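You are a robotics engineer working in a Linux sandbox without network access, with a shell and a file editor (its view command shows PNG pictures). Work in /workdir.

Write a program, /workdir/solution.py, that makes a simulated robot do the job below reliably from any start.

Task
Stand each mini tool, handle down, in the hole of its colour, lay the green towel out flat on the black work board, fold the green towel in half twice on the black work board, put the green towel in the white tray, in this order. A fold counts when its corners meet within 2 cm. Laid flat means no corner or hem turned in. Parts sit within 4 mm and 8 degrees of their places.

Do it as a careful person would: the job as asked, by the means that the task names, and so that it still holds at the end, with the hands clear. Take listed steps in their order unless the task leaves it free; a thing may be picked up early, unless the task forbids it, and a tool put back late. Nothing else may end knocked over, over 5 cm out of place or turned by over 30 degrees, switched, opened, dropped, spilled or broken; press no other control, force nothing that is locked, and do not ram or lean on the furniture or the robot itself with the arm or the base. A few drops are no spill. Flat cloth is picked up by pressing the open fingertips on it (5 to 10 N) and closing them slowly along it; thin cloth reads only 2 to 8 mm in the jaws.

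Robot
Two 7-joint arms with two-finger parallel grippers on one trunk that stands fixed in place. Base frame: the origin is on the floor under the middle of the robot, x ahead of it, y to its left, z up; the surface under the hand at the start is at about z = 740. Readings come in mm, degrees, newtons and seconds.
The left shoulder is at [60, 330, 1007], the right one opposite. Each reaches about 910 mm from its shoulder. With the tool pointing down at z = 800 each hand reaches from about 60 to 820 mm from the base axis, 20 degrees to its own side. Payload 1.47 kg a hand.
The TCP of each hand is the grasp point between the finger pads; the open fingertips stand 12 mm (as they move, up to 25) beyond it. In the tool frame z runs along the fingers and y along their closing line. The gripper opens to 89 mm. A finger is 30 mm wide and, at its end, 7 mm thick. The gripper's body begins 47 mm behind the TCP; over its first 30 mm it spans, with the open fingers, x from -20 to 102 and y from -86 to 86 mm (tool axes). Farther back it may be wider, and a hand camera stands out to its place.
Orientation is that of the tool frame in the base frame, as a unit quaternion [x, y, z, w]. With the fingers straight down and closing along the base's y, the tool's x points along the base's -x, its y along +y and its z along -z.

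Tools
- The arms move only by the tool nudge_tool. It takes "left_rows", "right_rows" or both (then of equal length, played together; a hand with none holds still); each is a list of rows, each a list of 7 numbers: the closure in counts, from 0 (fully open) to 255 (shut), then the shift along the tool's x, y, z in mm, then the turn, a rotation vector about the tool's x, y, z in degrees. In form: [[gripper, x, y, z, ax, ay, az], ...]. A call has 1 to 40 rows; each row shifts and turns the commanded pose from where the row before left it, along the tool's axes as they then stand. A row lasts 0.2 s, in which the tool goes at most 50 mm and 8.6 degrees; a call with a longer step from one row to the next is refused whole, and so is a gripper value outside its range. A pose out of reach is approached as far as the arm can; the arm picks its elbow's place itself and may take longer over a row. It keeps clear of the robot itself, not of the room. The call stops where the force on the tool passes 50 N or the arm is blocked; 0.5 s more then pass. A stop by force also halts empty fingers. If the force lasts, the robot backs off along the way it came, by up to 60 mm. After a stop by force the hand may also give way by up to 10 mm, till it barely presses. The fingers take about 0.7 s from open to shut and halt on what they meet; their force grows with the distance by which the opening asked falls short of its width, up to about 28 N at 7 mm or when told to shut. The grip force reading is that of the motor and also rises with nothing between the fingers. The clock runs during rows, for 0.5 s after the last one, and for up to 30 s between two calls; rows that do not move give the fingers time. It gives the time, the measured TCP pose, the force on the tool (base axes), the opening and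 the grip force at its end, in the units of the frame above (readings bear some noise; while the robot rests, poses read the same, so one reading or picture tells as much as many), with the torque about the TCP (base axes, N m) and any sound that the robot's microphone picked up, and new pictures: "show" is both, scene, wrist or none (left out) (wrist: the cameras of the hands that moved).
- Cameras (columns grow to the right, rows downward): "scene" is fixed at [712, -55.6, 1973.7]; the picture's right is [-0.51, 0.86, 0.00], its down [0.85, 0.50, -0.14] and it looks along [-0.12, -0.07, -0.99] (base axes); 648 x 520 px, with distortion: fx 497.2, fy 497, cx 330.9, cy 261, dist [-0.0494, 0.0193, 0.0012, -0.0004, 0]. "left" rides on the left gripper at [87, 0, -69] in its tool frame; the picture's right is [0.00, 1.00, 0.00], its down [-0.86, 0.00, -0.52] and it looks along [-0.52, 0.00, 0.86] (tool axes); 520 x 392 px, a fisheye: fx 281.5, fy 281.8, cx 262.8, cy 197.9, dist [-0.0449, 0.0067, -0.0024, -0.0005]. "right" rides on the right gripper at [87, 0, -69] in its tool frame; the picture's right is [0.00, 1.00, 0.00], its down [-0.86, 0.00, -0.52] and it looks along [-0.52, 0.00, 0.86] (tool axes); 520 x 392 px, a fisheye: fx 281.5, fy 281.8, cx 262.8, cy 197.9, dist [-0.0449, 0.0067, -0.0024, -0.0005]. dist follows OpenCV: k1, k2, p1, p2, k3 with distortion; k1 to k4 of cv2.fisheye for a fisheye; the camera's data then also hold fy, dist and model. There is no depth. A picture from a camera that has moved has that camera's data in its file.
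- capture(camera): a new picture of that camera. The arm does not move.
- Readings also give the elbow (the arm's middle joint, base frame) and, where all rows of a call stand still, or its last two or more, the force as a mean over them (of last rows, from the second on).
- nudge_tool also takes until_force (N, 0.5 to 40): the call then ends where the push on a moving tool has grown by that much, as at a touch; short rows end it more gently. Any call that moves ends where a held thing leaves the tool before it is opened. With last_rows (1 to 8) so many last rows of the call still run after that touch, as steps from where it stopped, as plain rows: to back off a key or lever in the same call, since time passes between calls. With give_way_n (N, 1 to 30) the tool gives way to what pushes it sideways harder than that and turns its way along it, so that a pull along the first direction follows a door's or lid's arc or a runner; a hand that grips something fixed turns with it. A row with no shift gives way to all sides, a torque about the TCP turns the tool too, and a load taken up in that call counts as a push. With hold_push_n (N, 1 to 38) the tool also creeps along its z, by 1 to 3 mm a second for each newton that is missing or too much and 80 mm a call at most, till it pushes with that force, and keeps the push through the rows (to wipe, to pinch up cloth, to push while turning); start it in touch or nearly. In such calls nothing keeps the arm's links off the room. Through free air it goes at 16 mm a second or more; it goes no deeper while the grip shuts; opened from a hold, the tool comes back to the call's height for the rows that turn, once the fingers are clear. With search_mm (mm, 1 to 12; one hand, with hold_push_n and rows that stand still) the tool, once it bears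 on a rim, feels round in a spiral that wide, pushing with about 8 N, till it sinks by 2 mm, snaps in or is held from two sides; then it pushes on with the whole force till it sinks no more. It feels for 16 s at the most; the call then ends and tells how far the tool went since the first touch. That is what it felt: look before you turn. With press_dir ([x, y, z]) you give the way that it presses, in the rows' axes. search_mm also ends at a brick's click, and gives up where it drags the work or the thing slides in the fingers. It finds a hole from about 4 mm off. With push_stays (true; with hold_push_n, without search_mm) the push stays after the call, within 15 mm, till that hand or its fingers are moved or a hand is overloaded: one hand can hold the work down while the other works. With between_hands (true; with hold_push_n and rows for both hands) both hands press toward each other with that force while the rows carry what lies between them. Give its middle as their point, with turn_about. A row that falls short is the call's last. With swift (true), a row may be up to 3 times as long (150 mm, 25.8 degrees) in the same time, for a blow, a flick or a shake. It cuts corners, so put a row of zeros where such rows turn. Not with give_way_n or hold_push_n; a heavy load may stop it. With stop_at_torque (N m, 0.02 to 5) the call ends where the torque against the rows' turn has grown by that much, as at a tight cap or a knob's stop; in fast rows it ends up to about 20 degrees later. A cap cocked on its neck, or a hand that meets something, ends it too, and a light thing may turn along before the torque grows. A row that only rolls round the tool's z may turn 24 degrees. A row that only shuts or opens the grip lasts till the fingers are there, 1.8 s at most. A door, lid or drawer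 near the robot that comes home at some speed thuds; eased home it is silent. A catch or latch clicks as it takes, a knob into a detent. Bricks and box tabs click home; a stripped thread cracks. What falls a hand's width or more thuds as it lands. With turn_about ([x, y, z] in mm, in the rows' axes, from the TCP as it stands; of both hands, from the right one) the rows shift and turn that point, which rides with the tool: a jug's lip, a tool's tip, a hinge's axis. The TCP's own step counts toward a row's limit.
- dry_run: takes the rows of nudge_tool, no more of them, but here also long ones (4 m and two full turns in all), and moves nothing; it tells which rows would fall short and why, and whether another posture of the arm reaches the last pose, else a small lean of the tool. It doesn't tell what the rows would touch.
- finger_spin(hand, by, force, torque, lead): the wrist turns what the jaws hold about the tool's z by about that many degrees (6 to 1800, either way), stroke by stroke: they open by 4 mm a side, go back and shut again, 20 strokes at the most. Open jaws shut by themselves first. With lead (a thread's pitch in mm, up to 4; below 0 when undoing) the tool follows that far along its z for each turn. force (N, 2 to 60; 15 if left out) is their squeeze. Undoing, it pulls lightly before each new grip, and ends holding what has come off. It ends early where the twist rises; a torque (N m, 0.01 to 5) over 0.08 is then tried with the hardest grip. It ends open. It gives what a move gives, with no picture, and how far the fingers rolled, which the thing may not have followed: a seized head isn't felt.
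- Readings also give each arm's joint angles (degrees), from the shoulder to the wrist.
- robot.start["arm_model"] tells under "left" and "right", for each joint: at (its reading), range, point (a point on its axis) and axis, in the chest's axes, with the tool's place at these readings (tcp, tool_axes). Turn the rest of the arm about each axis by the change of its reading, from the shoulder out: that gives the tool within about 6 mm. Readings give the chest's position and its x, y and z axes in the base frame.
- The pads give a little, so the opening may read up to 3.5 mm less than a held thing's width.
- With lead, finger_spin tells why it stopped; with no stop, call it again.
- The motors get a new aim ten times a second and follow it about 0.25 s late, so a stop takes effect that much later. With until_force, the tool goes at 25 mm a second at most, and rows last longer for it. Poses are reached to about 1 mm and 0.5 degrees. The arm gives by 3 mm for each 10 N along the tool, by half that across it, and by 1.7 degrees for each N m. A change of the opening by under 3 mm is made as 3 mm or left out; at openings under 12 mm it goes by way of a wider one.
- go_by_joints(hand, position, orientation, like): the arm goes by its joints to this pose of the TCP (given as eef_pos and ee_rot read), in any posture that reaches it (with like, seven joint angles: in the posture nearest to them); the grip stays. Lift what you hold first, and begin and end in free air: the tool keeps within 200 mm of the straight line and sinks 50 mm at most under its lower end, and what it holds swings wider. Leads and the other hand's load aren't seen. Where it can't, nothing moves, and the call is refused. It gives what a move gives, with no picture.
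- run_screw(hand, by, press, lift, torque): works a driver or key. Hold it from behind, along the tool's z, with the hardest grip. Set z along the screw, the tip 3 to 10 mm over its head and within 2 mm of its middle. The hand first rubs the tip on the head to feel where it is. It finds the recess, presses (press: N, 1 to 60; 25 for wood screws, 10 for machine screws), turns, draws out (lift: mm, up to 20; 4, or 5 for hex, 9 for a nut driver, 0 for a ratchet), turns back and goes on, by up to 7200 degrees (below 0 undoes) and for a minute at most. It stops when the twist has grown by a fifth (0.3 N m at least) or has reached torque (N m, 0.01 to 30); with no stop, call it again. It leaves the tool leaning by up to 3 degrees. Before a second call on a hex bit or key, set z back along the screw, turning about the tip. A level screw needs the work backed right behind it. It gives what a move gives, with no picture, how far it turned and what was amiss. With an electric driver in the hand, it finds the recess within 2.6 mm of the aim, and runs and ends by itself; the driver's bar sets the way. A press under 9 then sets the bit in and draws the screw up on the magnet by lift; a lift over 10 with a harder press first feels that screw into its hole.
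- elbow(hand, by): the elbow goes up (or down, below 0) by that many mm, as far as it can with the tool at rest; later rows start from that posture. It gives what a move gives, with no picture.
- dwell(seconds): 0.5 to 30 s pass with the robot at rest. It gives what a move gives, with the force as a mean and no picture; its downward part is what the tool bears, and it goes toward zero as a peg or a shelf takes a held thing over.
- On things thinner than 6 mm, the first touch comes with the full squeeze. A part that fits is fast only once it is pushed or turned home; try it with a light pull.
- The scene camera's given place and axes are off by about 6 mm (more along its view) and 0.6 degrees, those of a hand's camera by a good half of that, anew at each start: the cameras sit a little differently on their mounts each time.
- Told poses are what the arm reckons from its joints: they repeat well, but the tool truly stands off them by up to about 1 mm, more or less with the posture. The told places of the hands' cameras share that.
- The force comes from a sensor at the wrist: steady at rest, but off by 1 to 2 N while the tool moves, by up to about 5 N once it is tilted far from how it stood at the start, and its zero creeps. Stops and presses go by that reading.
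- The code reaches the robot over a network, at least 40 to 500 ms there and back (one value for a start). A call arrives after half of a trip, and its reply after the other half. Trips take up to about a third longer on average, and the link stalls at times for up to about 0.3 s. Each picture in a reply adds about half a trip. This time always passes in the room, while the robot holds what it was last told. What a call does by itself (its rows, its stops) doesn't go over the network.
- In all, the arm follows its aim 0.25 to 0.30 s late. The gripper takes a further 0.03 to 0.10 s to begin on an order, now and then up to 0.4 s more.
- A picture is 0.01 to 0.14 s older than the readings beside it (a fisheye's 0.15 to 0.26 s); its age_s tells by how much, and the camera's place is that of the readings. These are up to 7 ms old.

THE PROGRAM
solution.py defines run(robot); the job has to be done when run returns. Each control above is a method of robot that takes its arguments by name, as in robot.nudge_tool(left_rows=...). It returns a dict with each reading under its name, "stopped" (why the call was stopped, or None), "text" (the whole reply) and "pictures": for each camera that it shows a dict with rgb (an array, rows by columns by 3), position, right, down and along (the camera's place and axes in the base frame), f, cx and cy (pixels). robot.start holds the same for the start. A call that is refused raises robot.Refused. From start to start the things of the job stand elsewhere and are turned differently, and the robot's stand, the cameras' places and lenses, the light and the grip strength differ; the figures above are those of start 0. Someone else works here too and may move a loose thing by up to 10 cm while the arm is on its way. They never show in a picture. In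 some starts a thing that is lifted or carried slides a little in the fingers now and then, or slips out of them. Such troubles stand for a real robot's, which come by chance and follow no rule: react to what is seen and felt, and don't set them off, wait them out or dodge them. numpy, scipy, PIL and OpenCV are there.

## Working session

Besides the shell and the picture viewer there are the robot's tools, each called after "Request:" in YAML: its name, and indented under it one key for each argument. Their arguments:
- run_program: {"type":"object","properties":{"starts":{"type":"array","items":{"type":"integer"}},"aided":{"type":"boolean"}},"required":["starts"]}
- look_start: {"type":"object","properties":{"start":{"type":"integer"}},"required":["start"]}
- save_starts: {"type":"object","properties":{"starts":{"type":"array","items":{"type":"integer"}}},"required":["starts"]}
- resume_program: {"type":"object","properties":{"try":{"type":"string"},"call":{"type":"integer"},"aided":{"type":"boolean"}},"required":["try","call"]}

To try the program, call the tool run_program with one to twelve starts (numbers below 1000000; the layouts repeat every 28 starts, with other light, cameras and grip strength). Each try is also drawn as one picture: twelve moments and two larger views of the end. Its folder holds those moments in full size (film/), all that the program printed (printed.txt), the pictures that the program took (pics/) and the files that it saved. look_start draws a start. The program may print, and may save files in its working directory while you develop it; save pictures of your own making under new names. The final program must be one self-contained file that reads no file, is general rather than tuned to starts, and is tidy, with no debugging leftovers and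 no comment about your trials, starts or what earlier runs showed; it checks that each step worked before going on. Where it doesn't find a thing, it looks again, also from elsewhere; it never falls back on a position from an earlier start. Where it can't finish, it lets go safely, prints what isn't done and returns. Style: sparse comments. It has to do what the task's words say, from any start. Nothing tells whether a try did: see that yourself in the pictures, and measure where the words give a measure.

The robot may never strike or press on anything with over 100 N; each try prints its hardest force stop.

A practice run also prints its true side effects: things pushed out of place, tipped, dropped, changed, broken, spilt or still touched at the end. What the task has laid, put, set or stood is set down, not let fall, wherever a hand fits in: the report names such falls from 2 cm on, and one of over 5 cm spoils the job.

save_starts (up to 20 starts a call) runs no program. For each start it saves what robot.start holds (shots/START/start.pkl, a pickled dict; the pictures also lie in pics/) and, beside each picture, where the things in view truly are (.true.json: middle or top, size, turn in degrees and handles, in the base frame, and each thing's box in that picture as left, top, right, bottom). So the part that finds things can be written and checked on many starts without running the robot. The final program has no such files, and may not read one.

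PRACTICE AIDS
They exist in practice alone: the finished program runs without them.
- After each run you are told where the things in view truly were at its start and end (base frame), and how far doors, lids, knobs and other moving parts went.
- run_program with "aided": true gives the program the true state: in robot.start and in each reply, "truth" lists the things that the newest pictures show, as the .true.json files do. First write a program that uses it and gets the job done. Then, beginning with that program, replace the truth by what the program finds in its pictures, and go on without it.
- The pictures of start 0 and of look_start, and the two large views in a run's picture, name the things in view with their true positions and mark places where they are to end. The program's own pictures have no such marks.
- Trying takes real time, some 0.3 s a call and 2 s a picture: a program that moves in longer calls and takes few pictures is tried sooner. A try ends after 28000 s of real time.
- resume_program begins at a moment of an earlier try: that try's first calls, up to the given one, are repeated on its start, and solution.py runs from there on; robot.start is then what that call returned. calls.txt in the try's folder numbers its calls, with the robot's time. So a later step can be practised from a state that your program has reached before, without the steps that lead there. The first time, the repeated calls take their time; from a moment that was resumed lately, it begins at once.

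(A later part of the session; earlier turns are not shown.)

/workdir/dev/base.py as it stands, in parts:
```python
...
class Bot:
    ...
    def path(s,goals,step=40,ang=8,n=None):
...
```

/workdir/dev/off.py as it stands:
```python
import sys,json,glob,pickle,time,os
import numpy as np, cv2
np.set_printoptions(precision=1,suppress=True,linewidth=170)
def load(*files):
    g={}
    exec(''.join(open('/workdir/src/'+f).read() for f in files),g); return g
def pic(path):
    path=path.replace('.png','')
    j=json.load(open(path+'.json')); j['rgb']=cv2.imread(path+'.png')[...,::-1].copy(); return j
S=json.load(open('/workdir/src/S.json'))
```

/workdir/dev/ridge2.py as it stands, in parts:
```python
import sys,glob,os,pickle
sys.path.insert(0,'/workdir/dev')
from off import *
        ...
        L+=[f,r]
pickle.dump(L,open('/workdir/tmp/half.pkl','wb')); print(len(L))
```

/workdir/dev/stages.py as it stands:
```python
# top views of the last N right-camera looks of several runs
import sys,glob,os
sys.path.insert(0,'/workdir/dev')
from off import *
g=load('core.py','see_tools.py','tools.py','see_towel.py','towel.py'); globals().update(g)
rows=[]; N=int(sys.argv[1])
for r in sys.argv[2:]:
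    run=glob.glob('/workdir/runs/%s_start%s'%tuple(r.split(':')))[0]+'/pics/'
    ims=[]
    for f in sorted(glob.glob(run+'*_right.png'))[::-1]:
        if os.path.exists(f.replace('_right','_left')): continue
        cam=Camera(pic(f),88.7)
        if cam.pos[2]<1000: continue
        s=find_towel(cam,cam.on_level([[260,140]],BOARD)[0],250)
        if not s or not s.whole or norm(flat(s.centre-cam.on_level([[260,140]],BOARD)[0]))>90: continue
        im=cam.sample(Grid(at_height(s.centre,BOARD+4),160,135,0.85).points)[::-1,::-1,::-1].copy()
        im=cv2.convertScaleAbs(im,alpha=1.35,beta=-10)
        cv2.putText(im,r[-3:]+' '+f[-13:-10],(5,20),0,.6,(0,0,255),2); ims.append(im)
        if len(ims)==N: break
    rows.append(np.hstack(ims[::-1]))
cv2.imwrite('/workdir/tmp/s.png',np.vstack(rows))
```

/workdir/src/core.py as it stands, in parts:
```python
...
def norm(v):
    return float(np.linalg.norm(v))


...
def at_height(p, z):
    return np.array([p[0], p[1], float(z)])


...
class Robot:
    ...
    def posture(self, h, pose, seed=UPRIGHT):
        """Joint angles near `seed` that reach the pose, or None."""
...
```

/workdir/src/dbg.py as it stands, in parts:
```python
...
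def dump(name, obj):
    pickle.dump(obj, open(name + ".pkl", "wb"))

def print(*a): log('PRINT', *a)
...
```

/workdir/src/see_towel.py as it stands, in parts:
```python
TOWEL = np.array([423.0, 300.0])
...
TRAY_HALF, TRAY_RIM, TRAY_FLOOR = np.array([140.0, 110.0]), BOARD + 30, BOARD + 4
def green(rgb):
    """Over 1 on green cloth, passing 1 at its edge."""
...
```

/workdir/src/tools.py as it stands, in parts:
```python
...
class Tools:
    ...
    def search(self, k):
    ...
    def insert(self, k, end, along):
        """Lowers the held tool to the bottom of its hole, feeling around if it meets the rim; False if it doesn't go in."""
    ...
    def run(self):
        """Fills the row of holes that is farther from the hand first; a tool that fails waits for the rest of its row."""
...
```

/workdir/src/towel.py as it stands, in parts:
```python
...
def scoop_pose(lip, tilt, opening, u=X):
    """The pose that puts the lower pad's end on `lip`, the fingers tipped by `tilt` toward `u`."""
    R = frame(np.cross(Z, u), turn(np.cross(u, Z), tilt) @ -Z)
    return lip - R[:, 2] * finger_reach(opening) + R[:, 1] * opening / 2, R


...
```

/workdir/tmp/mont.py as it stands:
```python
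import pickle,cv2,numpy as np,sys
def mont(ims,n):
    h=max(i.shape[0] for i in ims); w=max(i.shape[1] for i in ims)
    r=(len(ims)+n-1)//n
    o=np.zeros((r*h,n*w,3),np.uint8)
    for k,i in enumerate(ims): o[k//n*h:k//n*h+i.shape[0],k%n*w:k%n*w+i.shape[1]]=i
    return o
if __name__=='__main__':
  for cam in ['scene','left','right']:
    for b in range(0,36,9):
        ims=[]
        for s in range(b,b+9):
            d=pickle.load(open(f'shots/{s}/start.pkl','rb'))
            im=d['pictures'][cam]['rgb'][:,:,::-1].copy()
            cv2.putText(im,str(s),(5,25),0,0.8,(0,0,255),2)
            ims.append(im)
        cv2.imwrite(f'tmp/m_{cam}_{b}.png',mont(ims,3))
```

View /workdir/tmp/s.png

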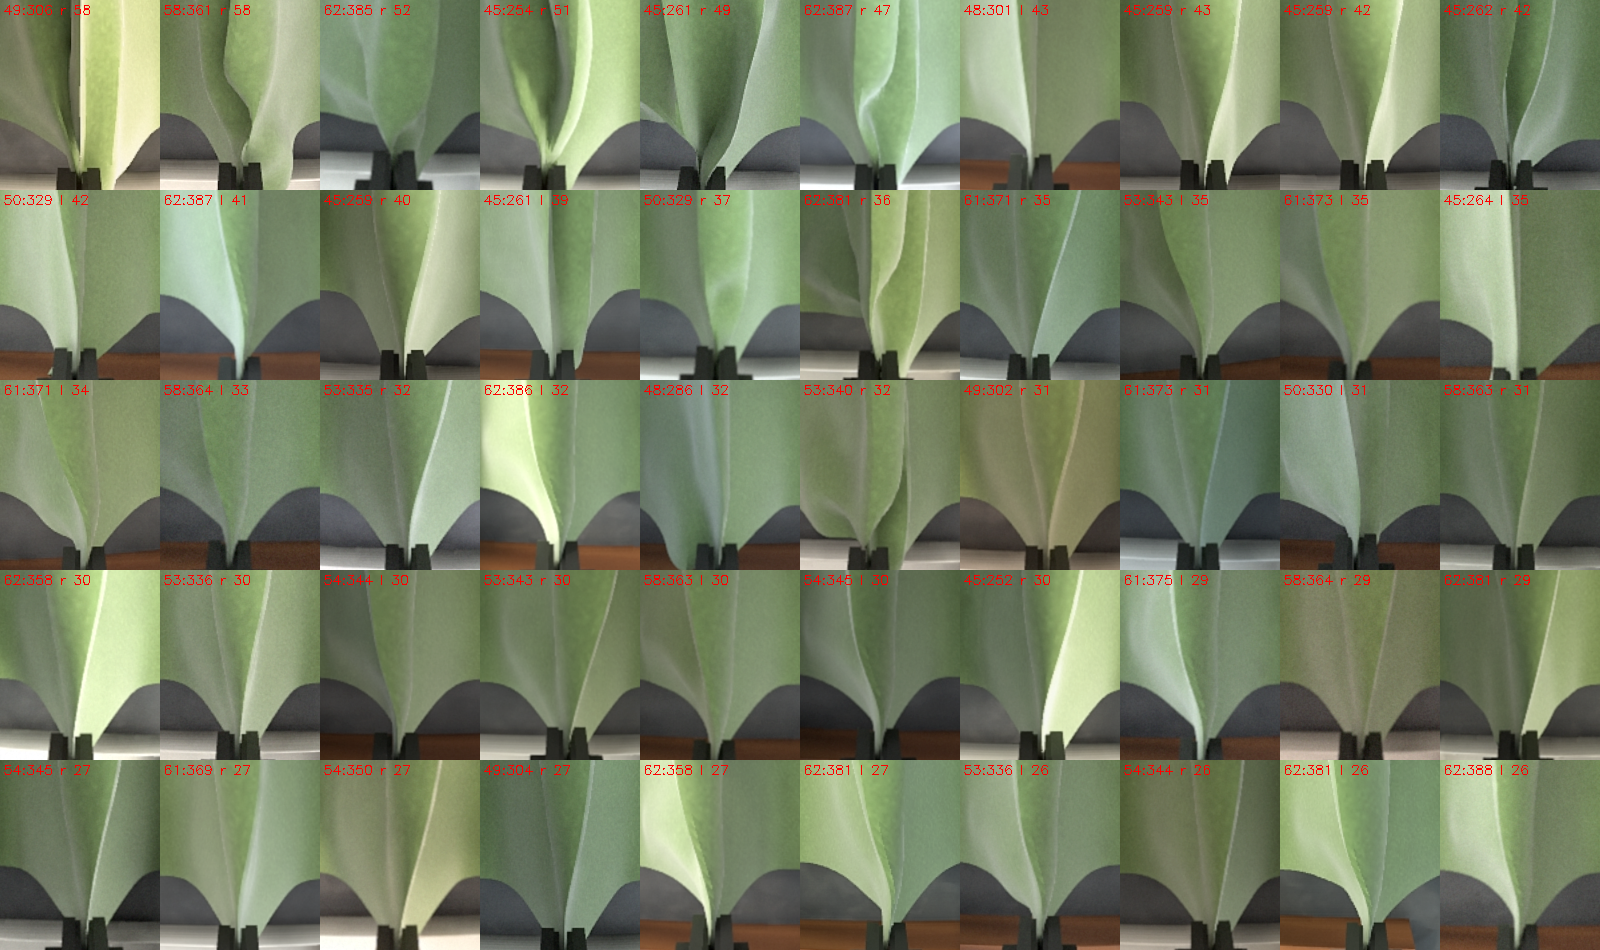

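```bash
cd /workdir; cat > dev/ridge4.py <<'E'
import sys,glob,os,pickle
sys.path.insert(0,'/workdir/dev'); sys.path.insert(0,'/workdir/tmp')
from off import *
from mont import mont
g=load('core.py','see_towel.py') if 0 else load('core.py','see_tools.py','see_towel.py'); globals().update(g)
L=pickle.load(open('/workdir/tmp/half.pkl','rb'))
def feat(f):
    j=pic(f); rgb=cv2.GaussianBlur(j['rgb'].astype(np.float32),(0,0),1.2); cx,cy=int(j['cx']),int(j['cy'])
    sat=(rgb[...,1]-rgb[...,2])/(rgb[...,1]+rgb[...,2]+10)
    rows=slice(cy-110,cy-30)
    lying=np.median(np.c_[sat[rows,cx-150:cx-100],sat[rows,cx+100:cx+150]])
    mid=sat[cy-25:cy+15,cx-30:cx+30]; low=np.percentile(sat[cy-60:cy-10,cx-40:cx+40],20)
    w=(mid>(low+lying)/2).sum(1).mean()
    m=green(j['rgb'])>1
    wid=m[cy+10:cy+30,cx-60:cx+60].sum(1).mean()
    beside=m[cy+40:cy+70,cx-60:cx+60].sum()
    lg=np.log(rgb[...,1]+10); gy=abs(cv2.Sobel(lg,-1,0,1))/8; inner=cv2.erode(m.astype(np.uint8),np.ones((7,7)))>0
    gs=abs(cv2.Sobel(sat,-1,0,1))/8/lying
    box=(slice(cy-60,cy+15),slice(cx-25,cx+25))
    return w,wid,beside,np.percentile((gy*inner)[box],98)*1000,np.percentile((gs*inner)[box],98)*1000
if not os.path.exists('/workdir/tmp/feat.pkl') or len(sys.argv)>3: pickle.dump([(feat(f),f) for f in L],open('/workdir/tmp/feat.pkl','wb'))
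F=pickle.load(open('/workdir/tmp/feat.pkl','rb'))
name=lambda f:'%s:%s%s'%(f.split('/')[3][1:3],f.split('/')[3][-3:],'l' if 'left' in f else 'r')
bad='49:306r 58:361r 62:385r 45:254r 45:261r 62:387r 50:329r 62:381r 53:340r 45:262r'.split()
for i in range(5):
    S_=sorted(F,key=lambda t:-t[0][i]); print(i,' '.join('%s%s=%.0f'%('*' if name(f) in bad else '',name(f),v[i]) for v,f in S_[:26]),'| median %.0f'%np.median([t[0][i] for t in F]))
i=int(sys.argv[1]); ims=[]
for v,f in sorted(F,key=lambda t:-t[0][i])[:int(sys.argv[2])]:
    im=cv2.imread(f)[110:280,185:345]; im=(255*(im/255.)**.85).astype('uint8')
    cv2.putText(im,'%s %.0f'%(name(f),v[i]),(3,14),0,.45,(0,0,255),1); ims.append(im)
cv2.imwrite('/workdir/tmp/s.png',mont(ims,10))
E
python3 dev/ridge4.py 0 30 1
```

```text
0 *62:387r=34 *49:306r=34 *53:340r=34 48:301l=28 48:286l=28 48:298l=28 *62:381r=27 45:261l=26 *58:361r=26 *45:261r=25 45:264l=25 50:329l=24 *50:329r=23 *45:254r=23 49:307l=22 *62:385r=21 45:262l=20 49:311l=19 49:303l=19 62:387l=18 61:373l=17 48:293l=17 50:330l=16 61:375l=13 45:259r=13 45:259r=13 | median 2
1 *53:340r=106 49:307l=97 45:264l=89 48:286l=85 48:293l=83 *62:387r=80 49:304r=76 45:260r=74 45:262l=71 48:300r=70 *58:361r=70 48:297r=69 50:331l=66 50:323r=66 61:371r=66 49:305r=66 45:252r=65 *62:381r=64 48:299r=64 53:343r=64 50:329l=63 *45:254r=62 *45:261r=62 54:355r=61 58:360r=61 61:375r=61 | median 39
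2 *50:329r=1029 45:264l=961 62:381l=876 *58:361r=864 49:304r=861 61:375r=839 45:256r=824 62:381l=803 *62:381r=801 50:323r=772 48:297r=769 45:252r=759 48:286l=759 62:386r=731 62:358r=717 *62:381r=715 45:264r=710 53:338r=710 61:371r=708 *45:261r=654 53:332r=648 48:300r=647 49:305r=642 62:385l=642 53:334r=634 45:260r=630 | median 220
3 *58:361r=58 *53:340r=56 *45:254r=48 *62:381r=41 *45:261r=37 *45:262r=33 *62:387r=32 *49:306r=32 48:297r=31 *62:381r=30 61:371r=29 45:252l=28 53:343l=28 62:358l=24 62:386l=23 53:332r=23 *62:385r=22 45:259r=22 62:381l=21 45:268r=21 62:385l=20 45:256l=20 53:334r=20 62:362l=19 50:324r=19 54:345l=19 | median 10
4 *45:262r=64 *62:381r=57 *62:387r=55 *58:361r=50 61:371r=48 *62:385r=47 *53:340r=47 61:373l=40 58:364l=38 61:371l=38 62:381l=38 62:385l=37 62:381l=36 45:256l=35 62:386l=34 61:375l=34 53:340l=34 54:345l=33 49:304r=33 53:335l=33 *45:261r=32 54:346l=32 53:336l=31 53:343l=30 *62:381r=30 45:268r=30 | median 15
```

View /workdir/tmp/s.png

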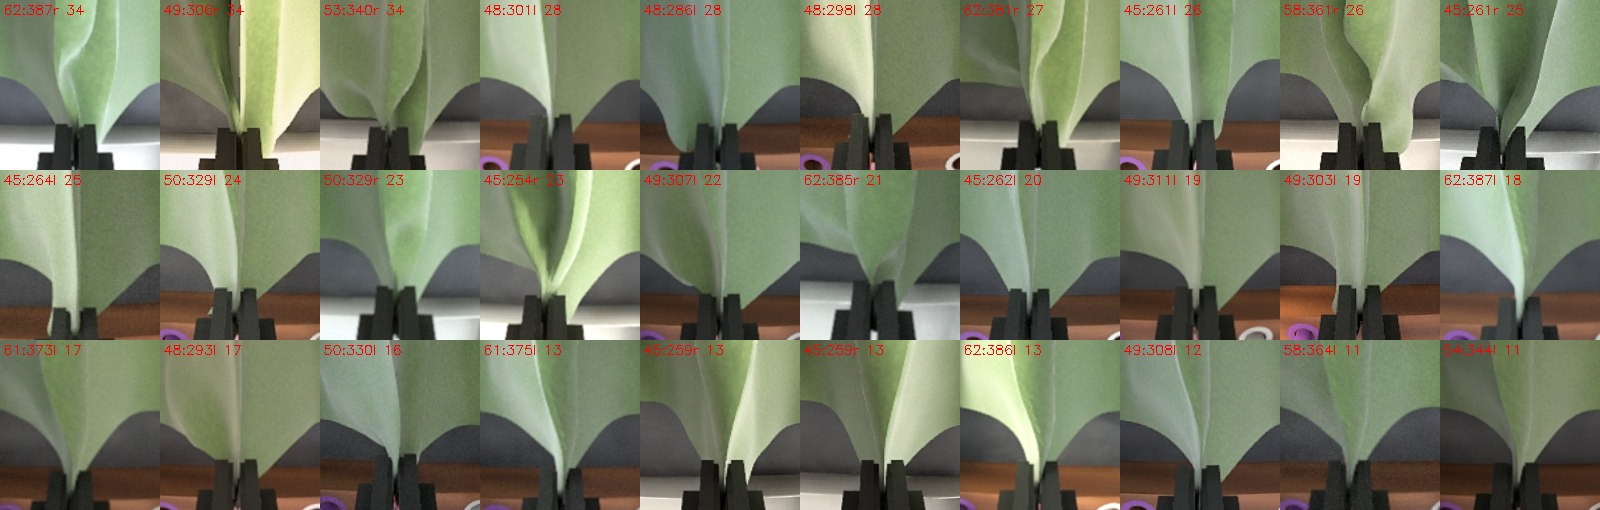

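```bash
cd /workdir; cat > dev/inset.py <<'E'
import glob,re,pickle,numpy as np
F=pickle.load(open('/workdir/tmp/feat.pkl','rb'))
out={'left':[],'right':[]}
for d in sorted({f.split('/pics')[0] for _,f in F}):
    try: L=[l.strip() for l in open(d+'/log.txt')]
    except: continue
    rec=[];t=None
    for i,l in enumerate(L):
        if l.startswith('touch'): t=np.array(eval(re.search(r' true (\[\[.*?\]\])',l)[1]),float)
        if l.startswith('raised'): hp=[np.array(x.split(),float) for x in re.findall(r' p\[([^\]]*)\]',l)]
        if l.startswith('half') and t is not None:
            v=t[0]+t[3]-t[1]-t[2]; v[2]=0; v/=np.linalg.norm(v)
            rec.append((((t[0]+t[3])/2+.5-hp[0])@v,(hp[1]-(t[1]+t[2])/2-.5)@v))
    for k,h in enumerate(('left','right')):
        fs=[x[0] for x,f in F if f.startswith(d+'/') and h in f]
        if len(fs)==len(rec):
            for r,x in zip(rec,fs): out[h].append((round(r[k],1),round(x),d[-3:]))
for h in out: print(h,' '.join('%.1f:%s%d'%(a,'*' if b>=16 else '',b) for a,b,c in sorted(out[h])))
E
python3 dev/inset.py
```

```text
left 9.9:3 10.0:6 11.1:7 11.9:1 12.2:7 12.4:4 12.8:8 13.3:8 14.4:0 14.5:2 15.5:0 15.8:*26 17.3:2 17.3:3 17.4:2 18.4:5 18.5:0 19.4:1 20.1:1 20.2:1 20.4:0 20.7:0 20.9:0 21.2:3 21.4:0 21.7:0 21.9:0 22.3:*19 22.5:*22 22.6:*28 22.7:*17 22.7:*19 23.0:0 23.2:0 23.2:*28 23.3:*28 23.4:0 23.7:2 24.3:0 24.6:12 26.3:2 26.4:0 26.7:0 26.8:0 26.9:*25 27.1:0 27.3:0 27.4:*20 27.9:0 28.1:0
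right 9.5:0 10.1:1 10.1:2 10.5:7 11.8:0 11.9:*34 12.5:0 12.6:2 13.3:2 13.9:2 13.9:2 13.9:6 14.0:10 14.1:13 14.3:0 14.3:2 14.4:1 14.7:2 14.7:5 14.9:0 14.9:1 14.9:2 14.9:10 15.1:0 15.1:1 15.3:7 15.4:5 15.4:*23 15.4:*25 15.5:5 15.5:5 15.6:2 15.7:13 16.0:0 16.0:1 16.1:0 16.5:0 16.5:11 16.7:0 16.8:0 16.8:1 16.8:3 17.0:*34 17.1:0 17.5:1 17.6:0 17.9:0 18.1:4 18.2:5 19.0:0
```

```bash
cd /workdir; sed -i 's/160,135,0.85/150,135,1.15/' dev/stages.py; python3 - <<'E'
import subprocess,cv2,numpy as np
cols=[]
for grp in (['054:348','054:350','053:334','050:322'],['061:376','061:378','061:372','062:382']):
    subprocess.run(['python3','dev/stages.py','3']+grp); cols.append(cv2.imread('tmp/s.png'))
cv2.imwrite('tmp/s.png',np.hstack(cols))
E
```

```text
(no output)
```

View /workdir/tmp/s.png

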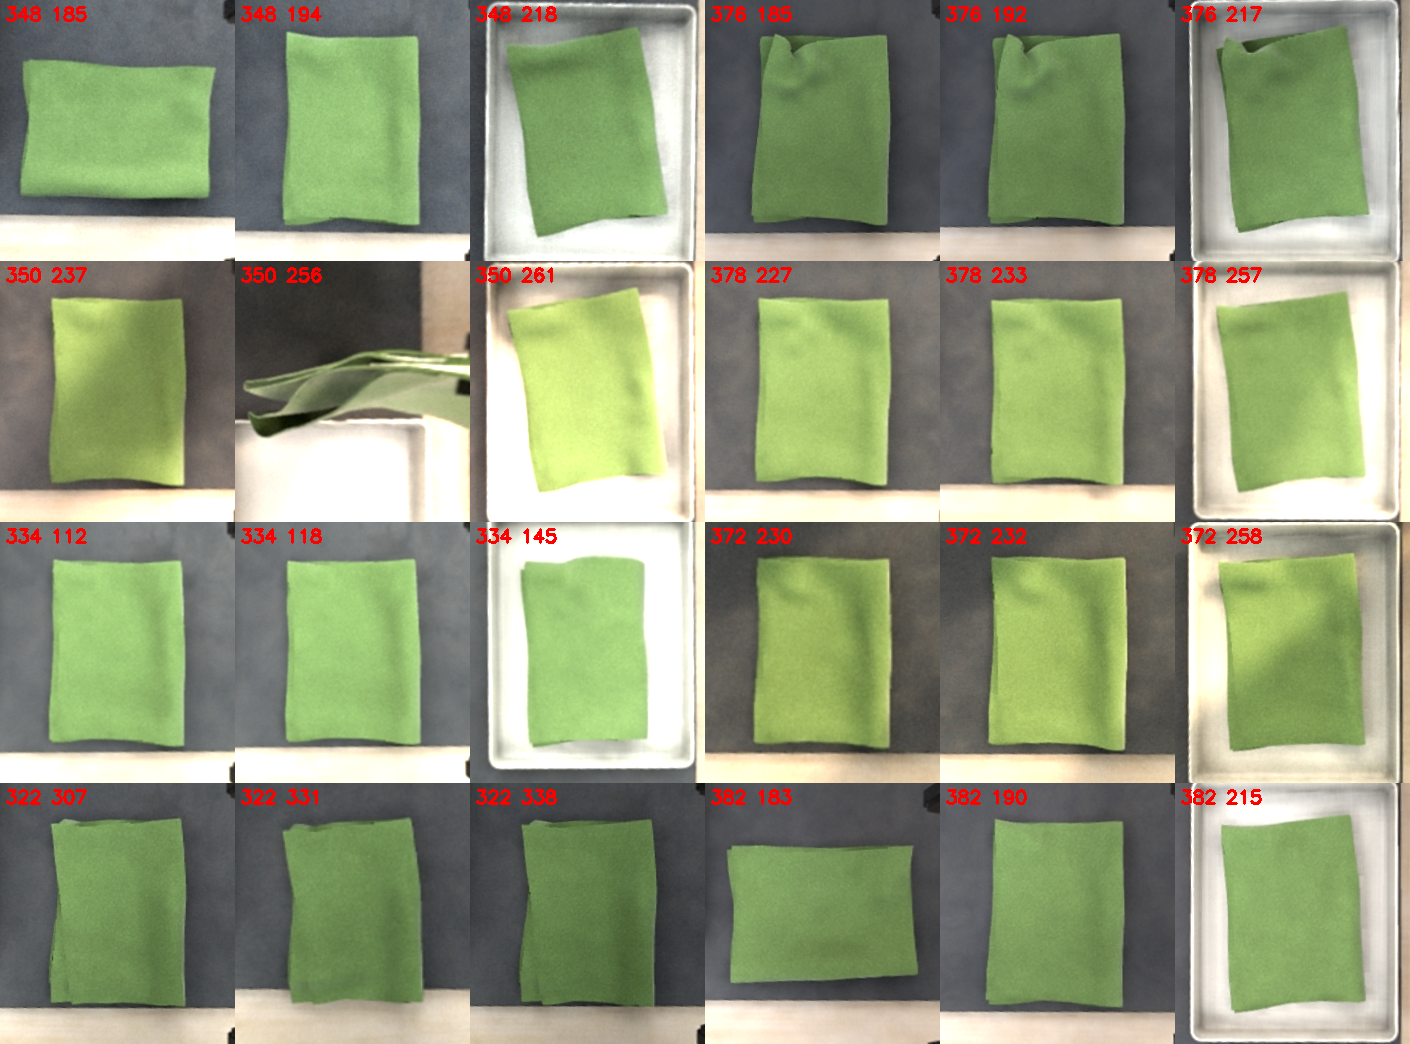

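```bash
cd /workdir; python3 - <<'E'
import glob,re,json,numpy as np
S=json.load(open('src/S.json'))
for r in ('048','049','053'):
  for d in sorted(glob.glob('runs/%s_start*'%r)):
    n=int(d.split('start')[1]); s=S[str(n%28)]
    if s>=0 and n not in (313,333,336): continue
    L=[l.strip() for l in open(d+'/log.txt')]
    g=[i for i,l in enumerate(L) if l.startswith('GAP2')]
    if not g: continue
    out=[]
    for l in L[g[0]:]:
        m=re.search(r' true (\[\[.*?\]\])',l)
        if m and l.startswith(('lip','pushed','shut','up','room')):
            t=np.array(eval(m[1])); out.append(l[:4]+' '+' '.join('%d,%d,%d'%tuple(p) for p in (t-t[3])[:3]))
    print(n,s,' | '.join(out))
E
python3 - <<'E'
import sys,pickle
sys.path.insert(0,'/workdir/dev')
from off import *
g=load('core.py','see_tools.py','tools.py','see_towel.py','towel.py'); globals().update(g)
class A: pass
a=A(); a.start=pickle.load(open('/workdir/shots/12/start.pkl','rb')); bot=Robot(a)
for s in (-100,-50,0,50,100):
    hang=196; centre=np.array([625,-460+s,TRAY_RIM]); u=X
    end = at_height(centre, TRAY_FLOOR + 8) - u * (hang / 2 - 38) + np.cross(Z, u) * (TOWEL[1] / 4 - 50)
    top = end + u * hang + Z * (hang + 35)
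    print(s,top,next((t for t in range(6, 40, 3) if bot.posture("right", scoop_pose(top, t, 5, u)) is not None), 40))
E
python3 dev/sheet.py 062_start380 205-222 4 0.7
```

```text
292 -100 
299 -50 
306 -100 lip  -13,4,0 -11,3,3 -5,-8,5 | push -13,5,8 -13,3,12 -7,-9,13 | shut -11,4,15 -9,2,17 -3,-9,16 | up [ 1,4,16 4,2,17 8,-9,13 | room -10,2,0 -6,3,4 -1,-10,5
311 -50 lip  -8,5,1 -5,6,3 0,-6,5 | push -11,6,2 -11,6,8 -8,-6,10 | shut -10,5,9 -8,7,9 -4,-6,7 | up [ -1,5,12 0,7,11 2,-6,8 | room -10,4,1 -5,5,3 -1,-9,5
313 100 lip  -11,3,1 -6,1,3 -3,-12,7 | push -13,4,4 -10,2,8 -8,-11,12 | shut -15,4,10 -12,2,10 -8,-11,11 | up [ -4,4,16 -2,2,14 1,-10,12 | room -14,1,0 -9,0,3 -6,-14,5
333 50 lip  -9,5,1 -6,4,3 -2,-7,5 | push -9,6,7 -8,5,10 -4,-6,12 | shut -7,5,13 -4,4,16 -1,-7,16 | up [ 6,6,14 8,4,13 10,-7,11 | room -9,3,1 -6,2,3 -1,-10,5
334 -100 lip  -9,3,1 -6,5,3 -2,-7,5 | push -9,4,6 -9,5,9 -4,-7,12 | shut -10,4,11 -7,6,13 -2,-7,16 | up [ 0,5,13 2,6,13 7,-7,12 | room -11,3,1 -5,7,4 -2,-6,6
336 0 lip  -12,3,0 -10,1,3 -9,-9,5 | push -12,4,6 -12,1,10 -10,-9,13 | shut -10,3,14 -7,0,17 -6,-10,17 | up [ 5,4,16 8,1,16 9,-10,15 | room -12,3,0 -5,2,3 -4,-10,5
339 -50 lip  -10,4,1 -9,2,3 -4,-8,5 | push -11,4,6 -11,2,12 -7,-9,13 | shut -11,3,9 -8,3,15 -5,-9,15 | up [ 1,4,14 4,3,15 6,-9,13 | room -10,2,0 -7,2,3 -2,-10,5
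-100 [ 761. -535.  992.] 15
-50 [ 761. -485.  992.] 12
0 [ 761. -435.  992.] 12
50 [ 761. -385.  992.] 9
100 [ 761. -335.  992.] 9
```

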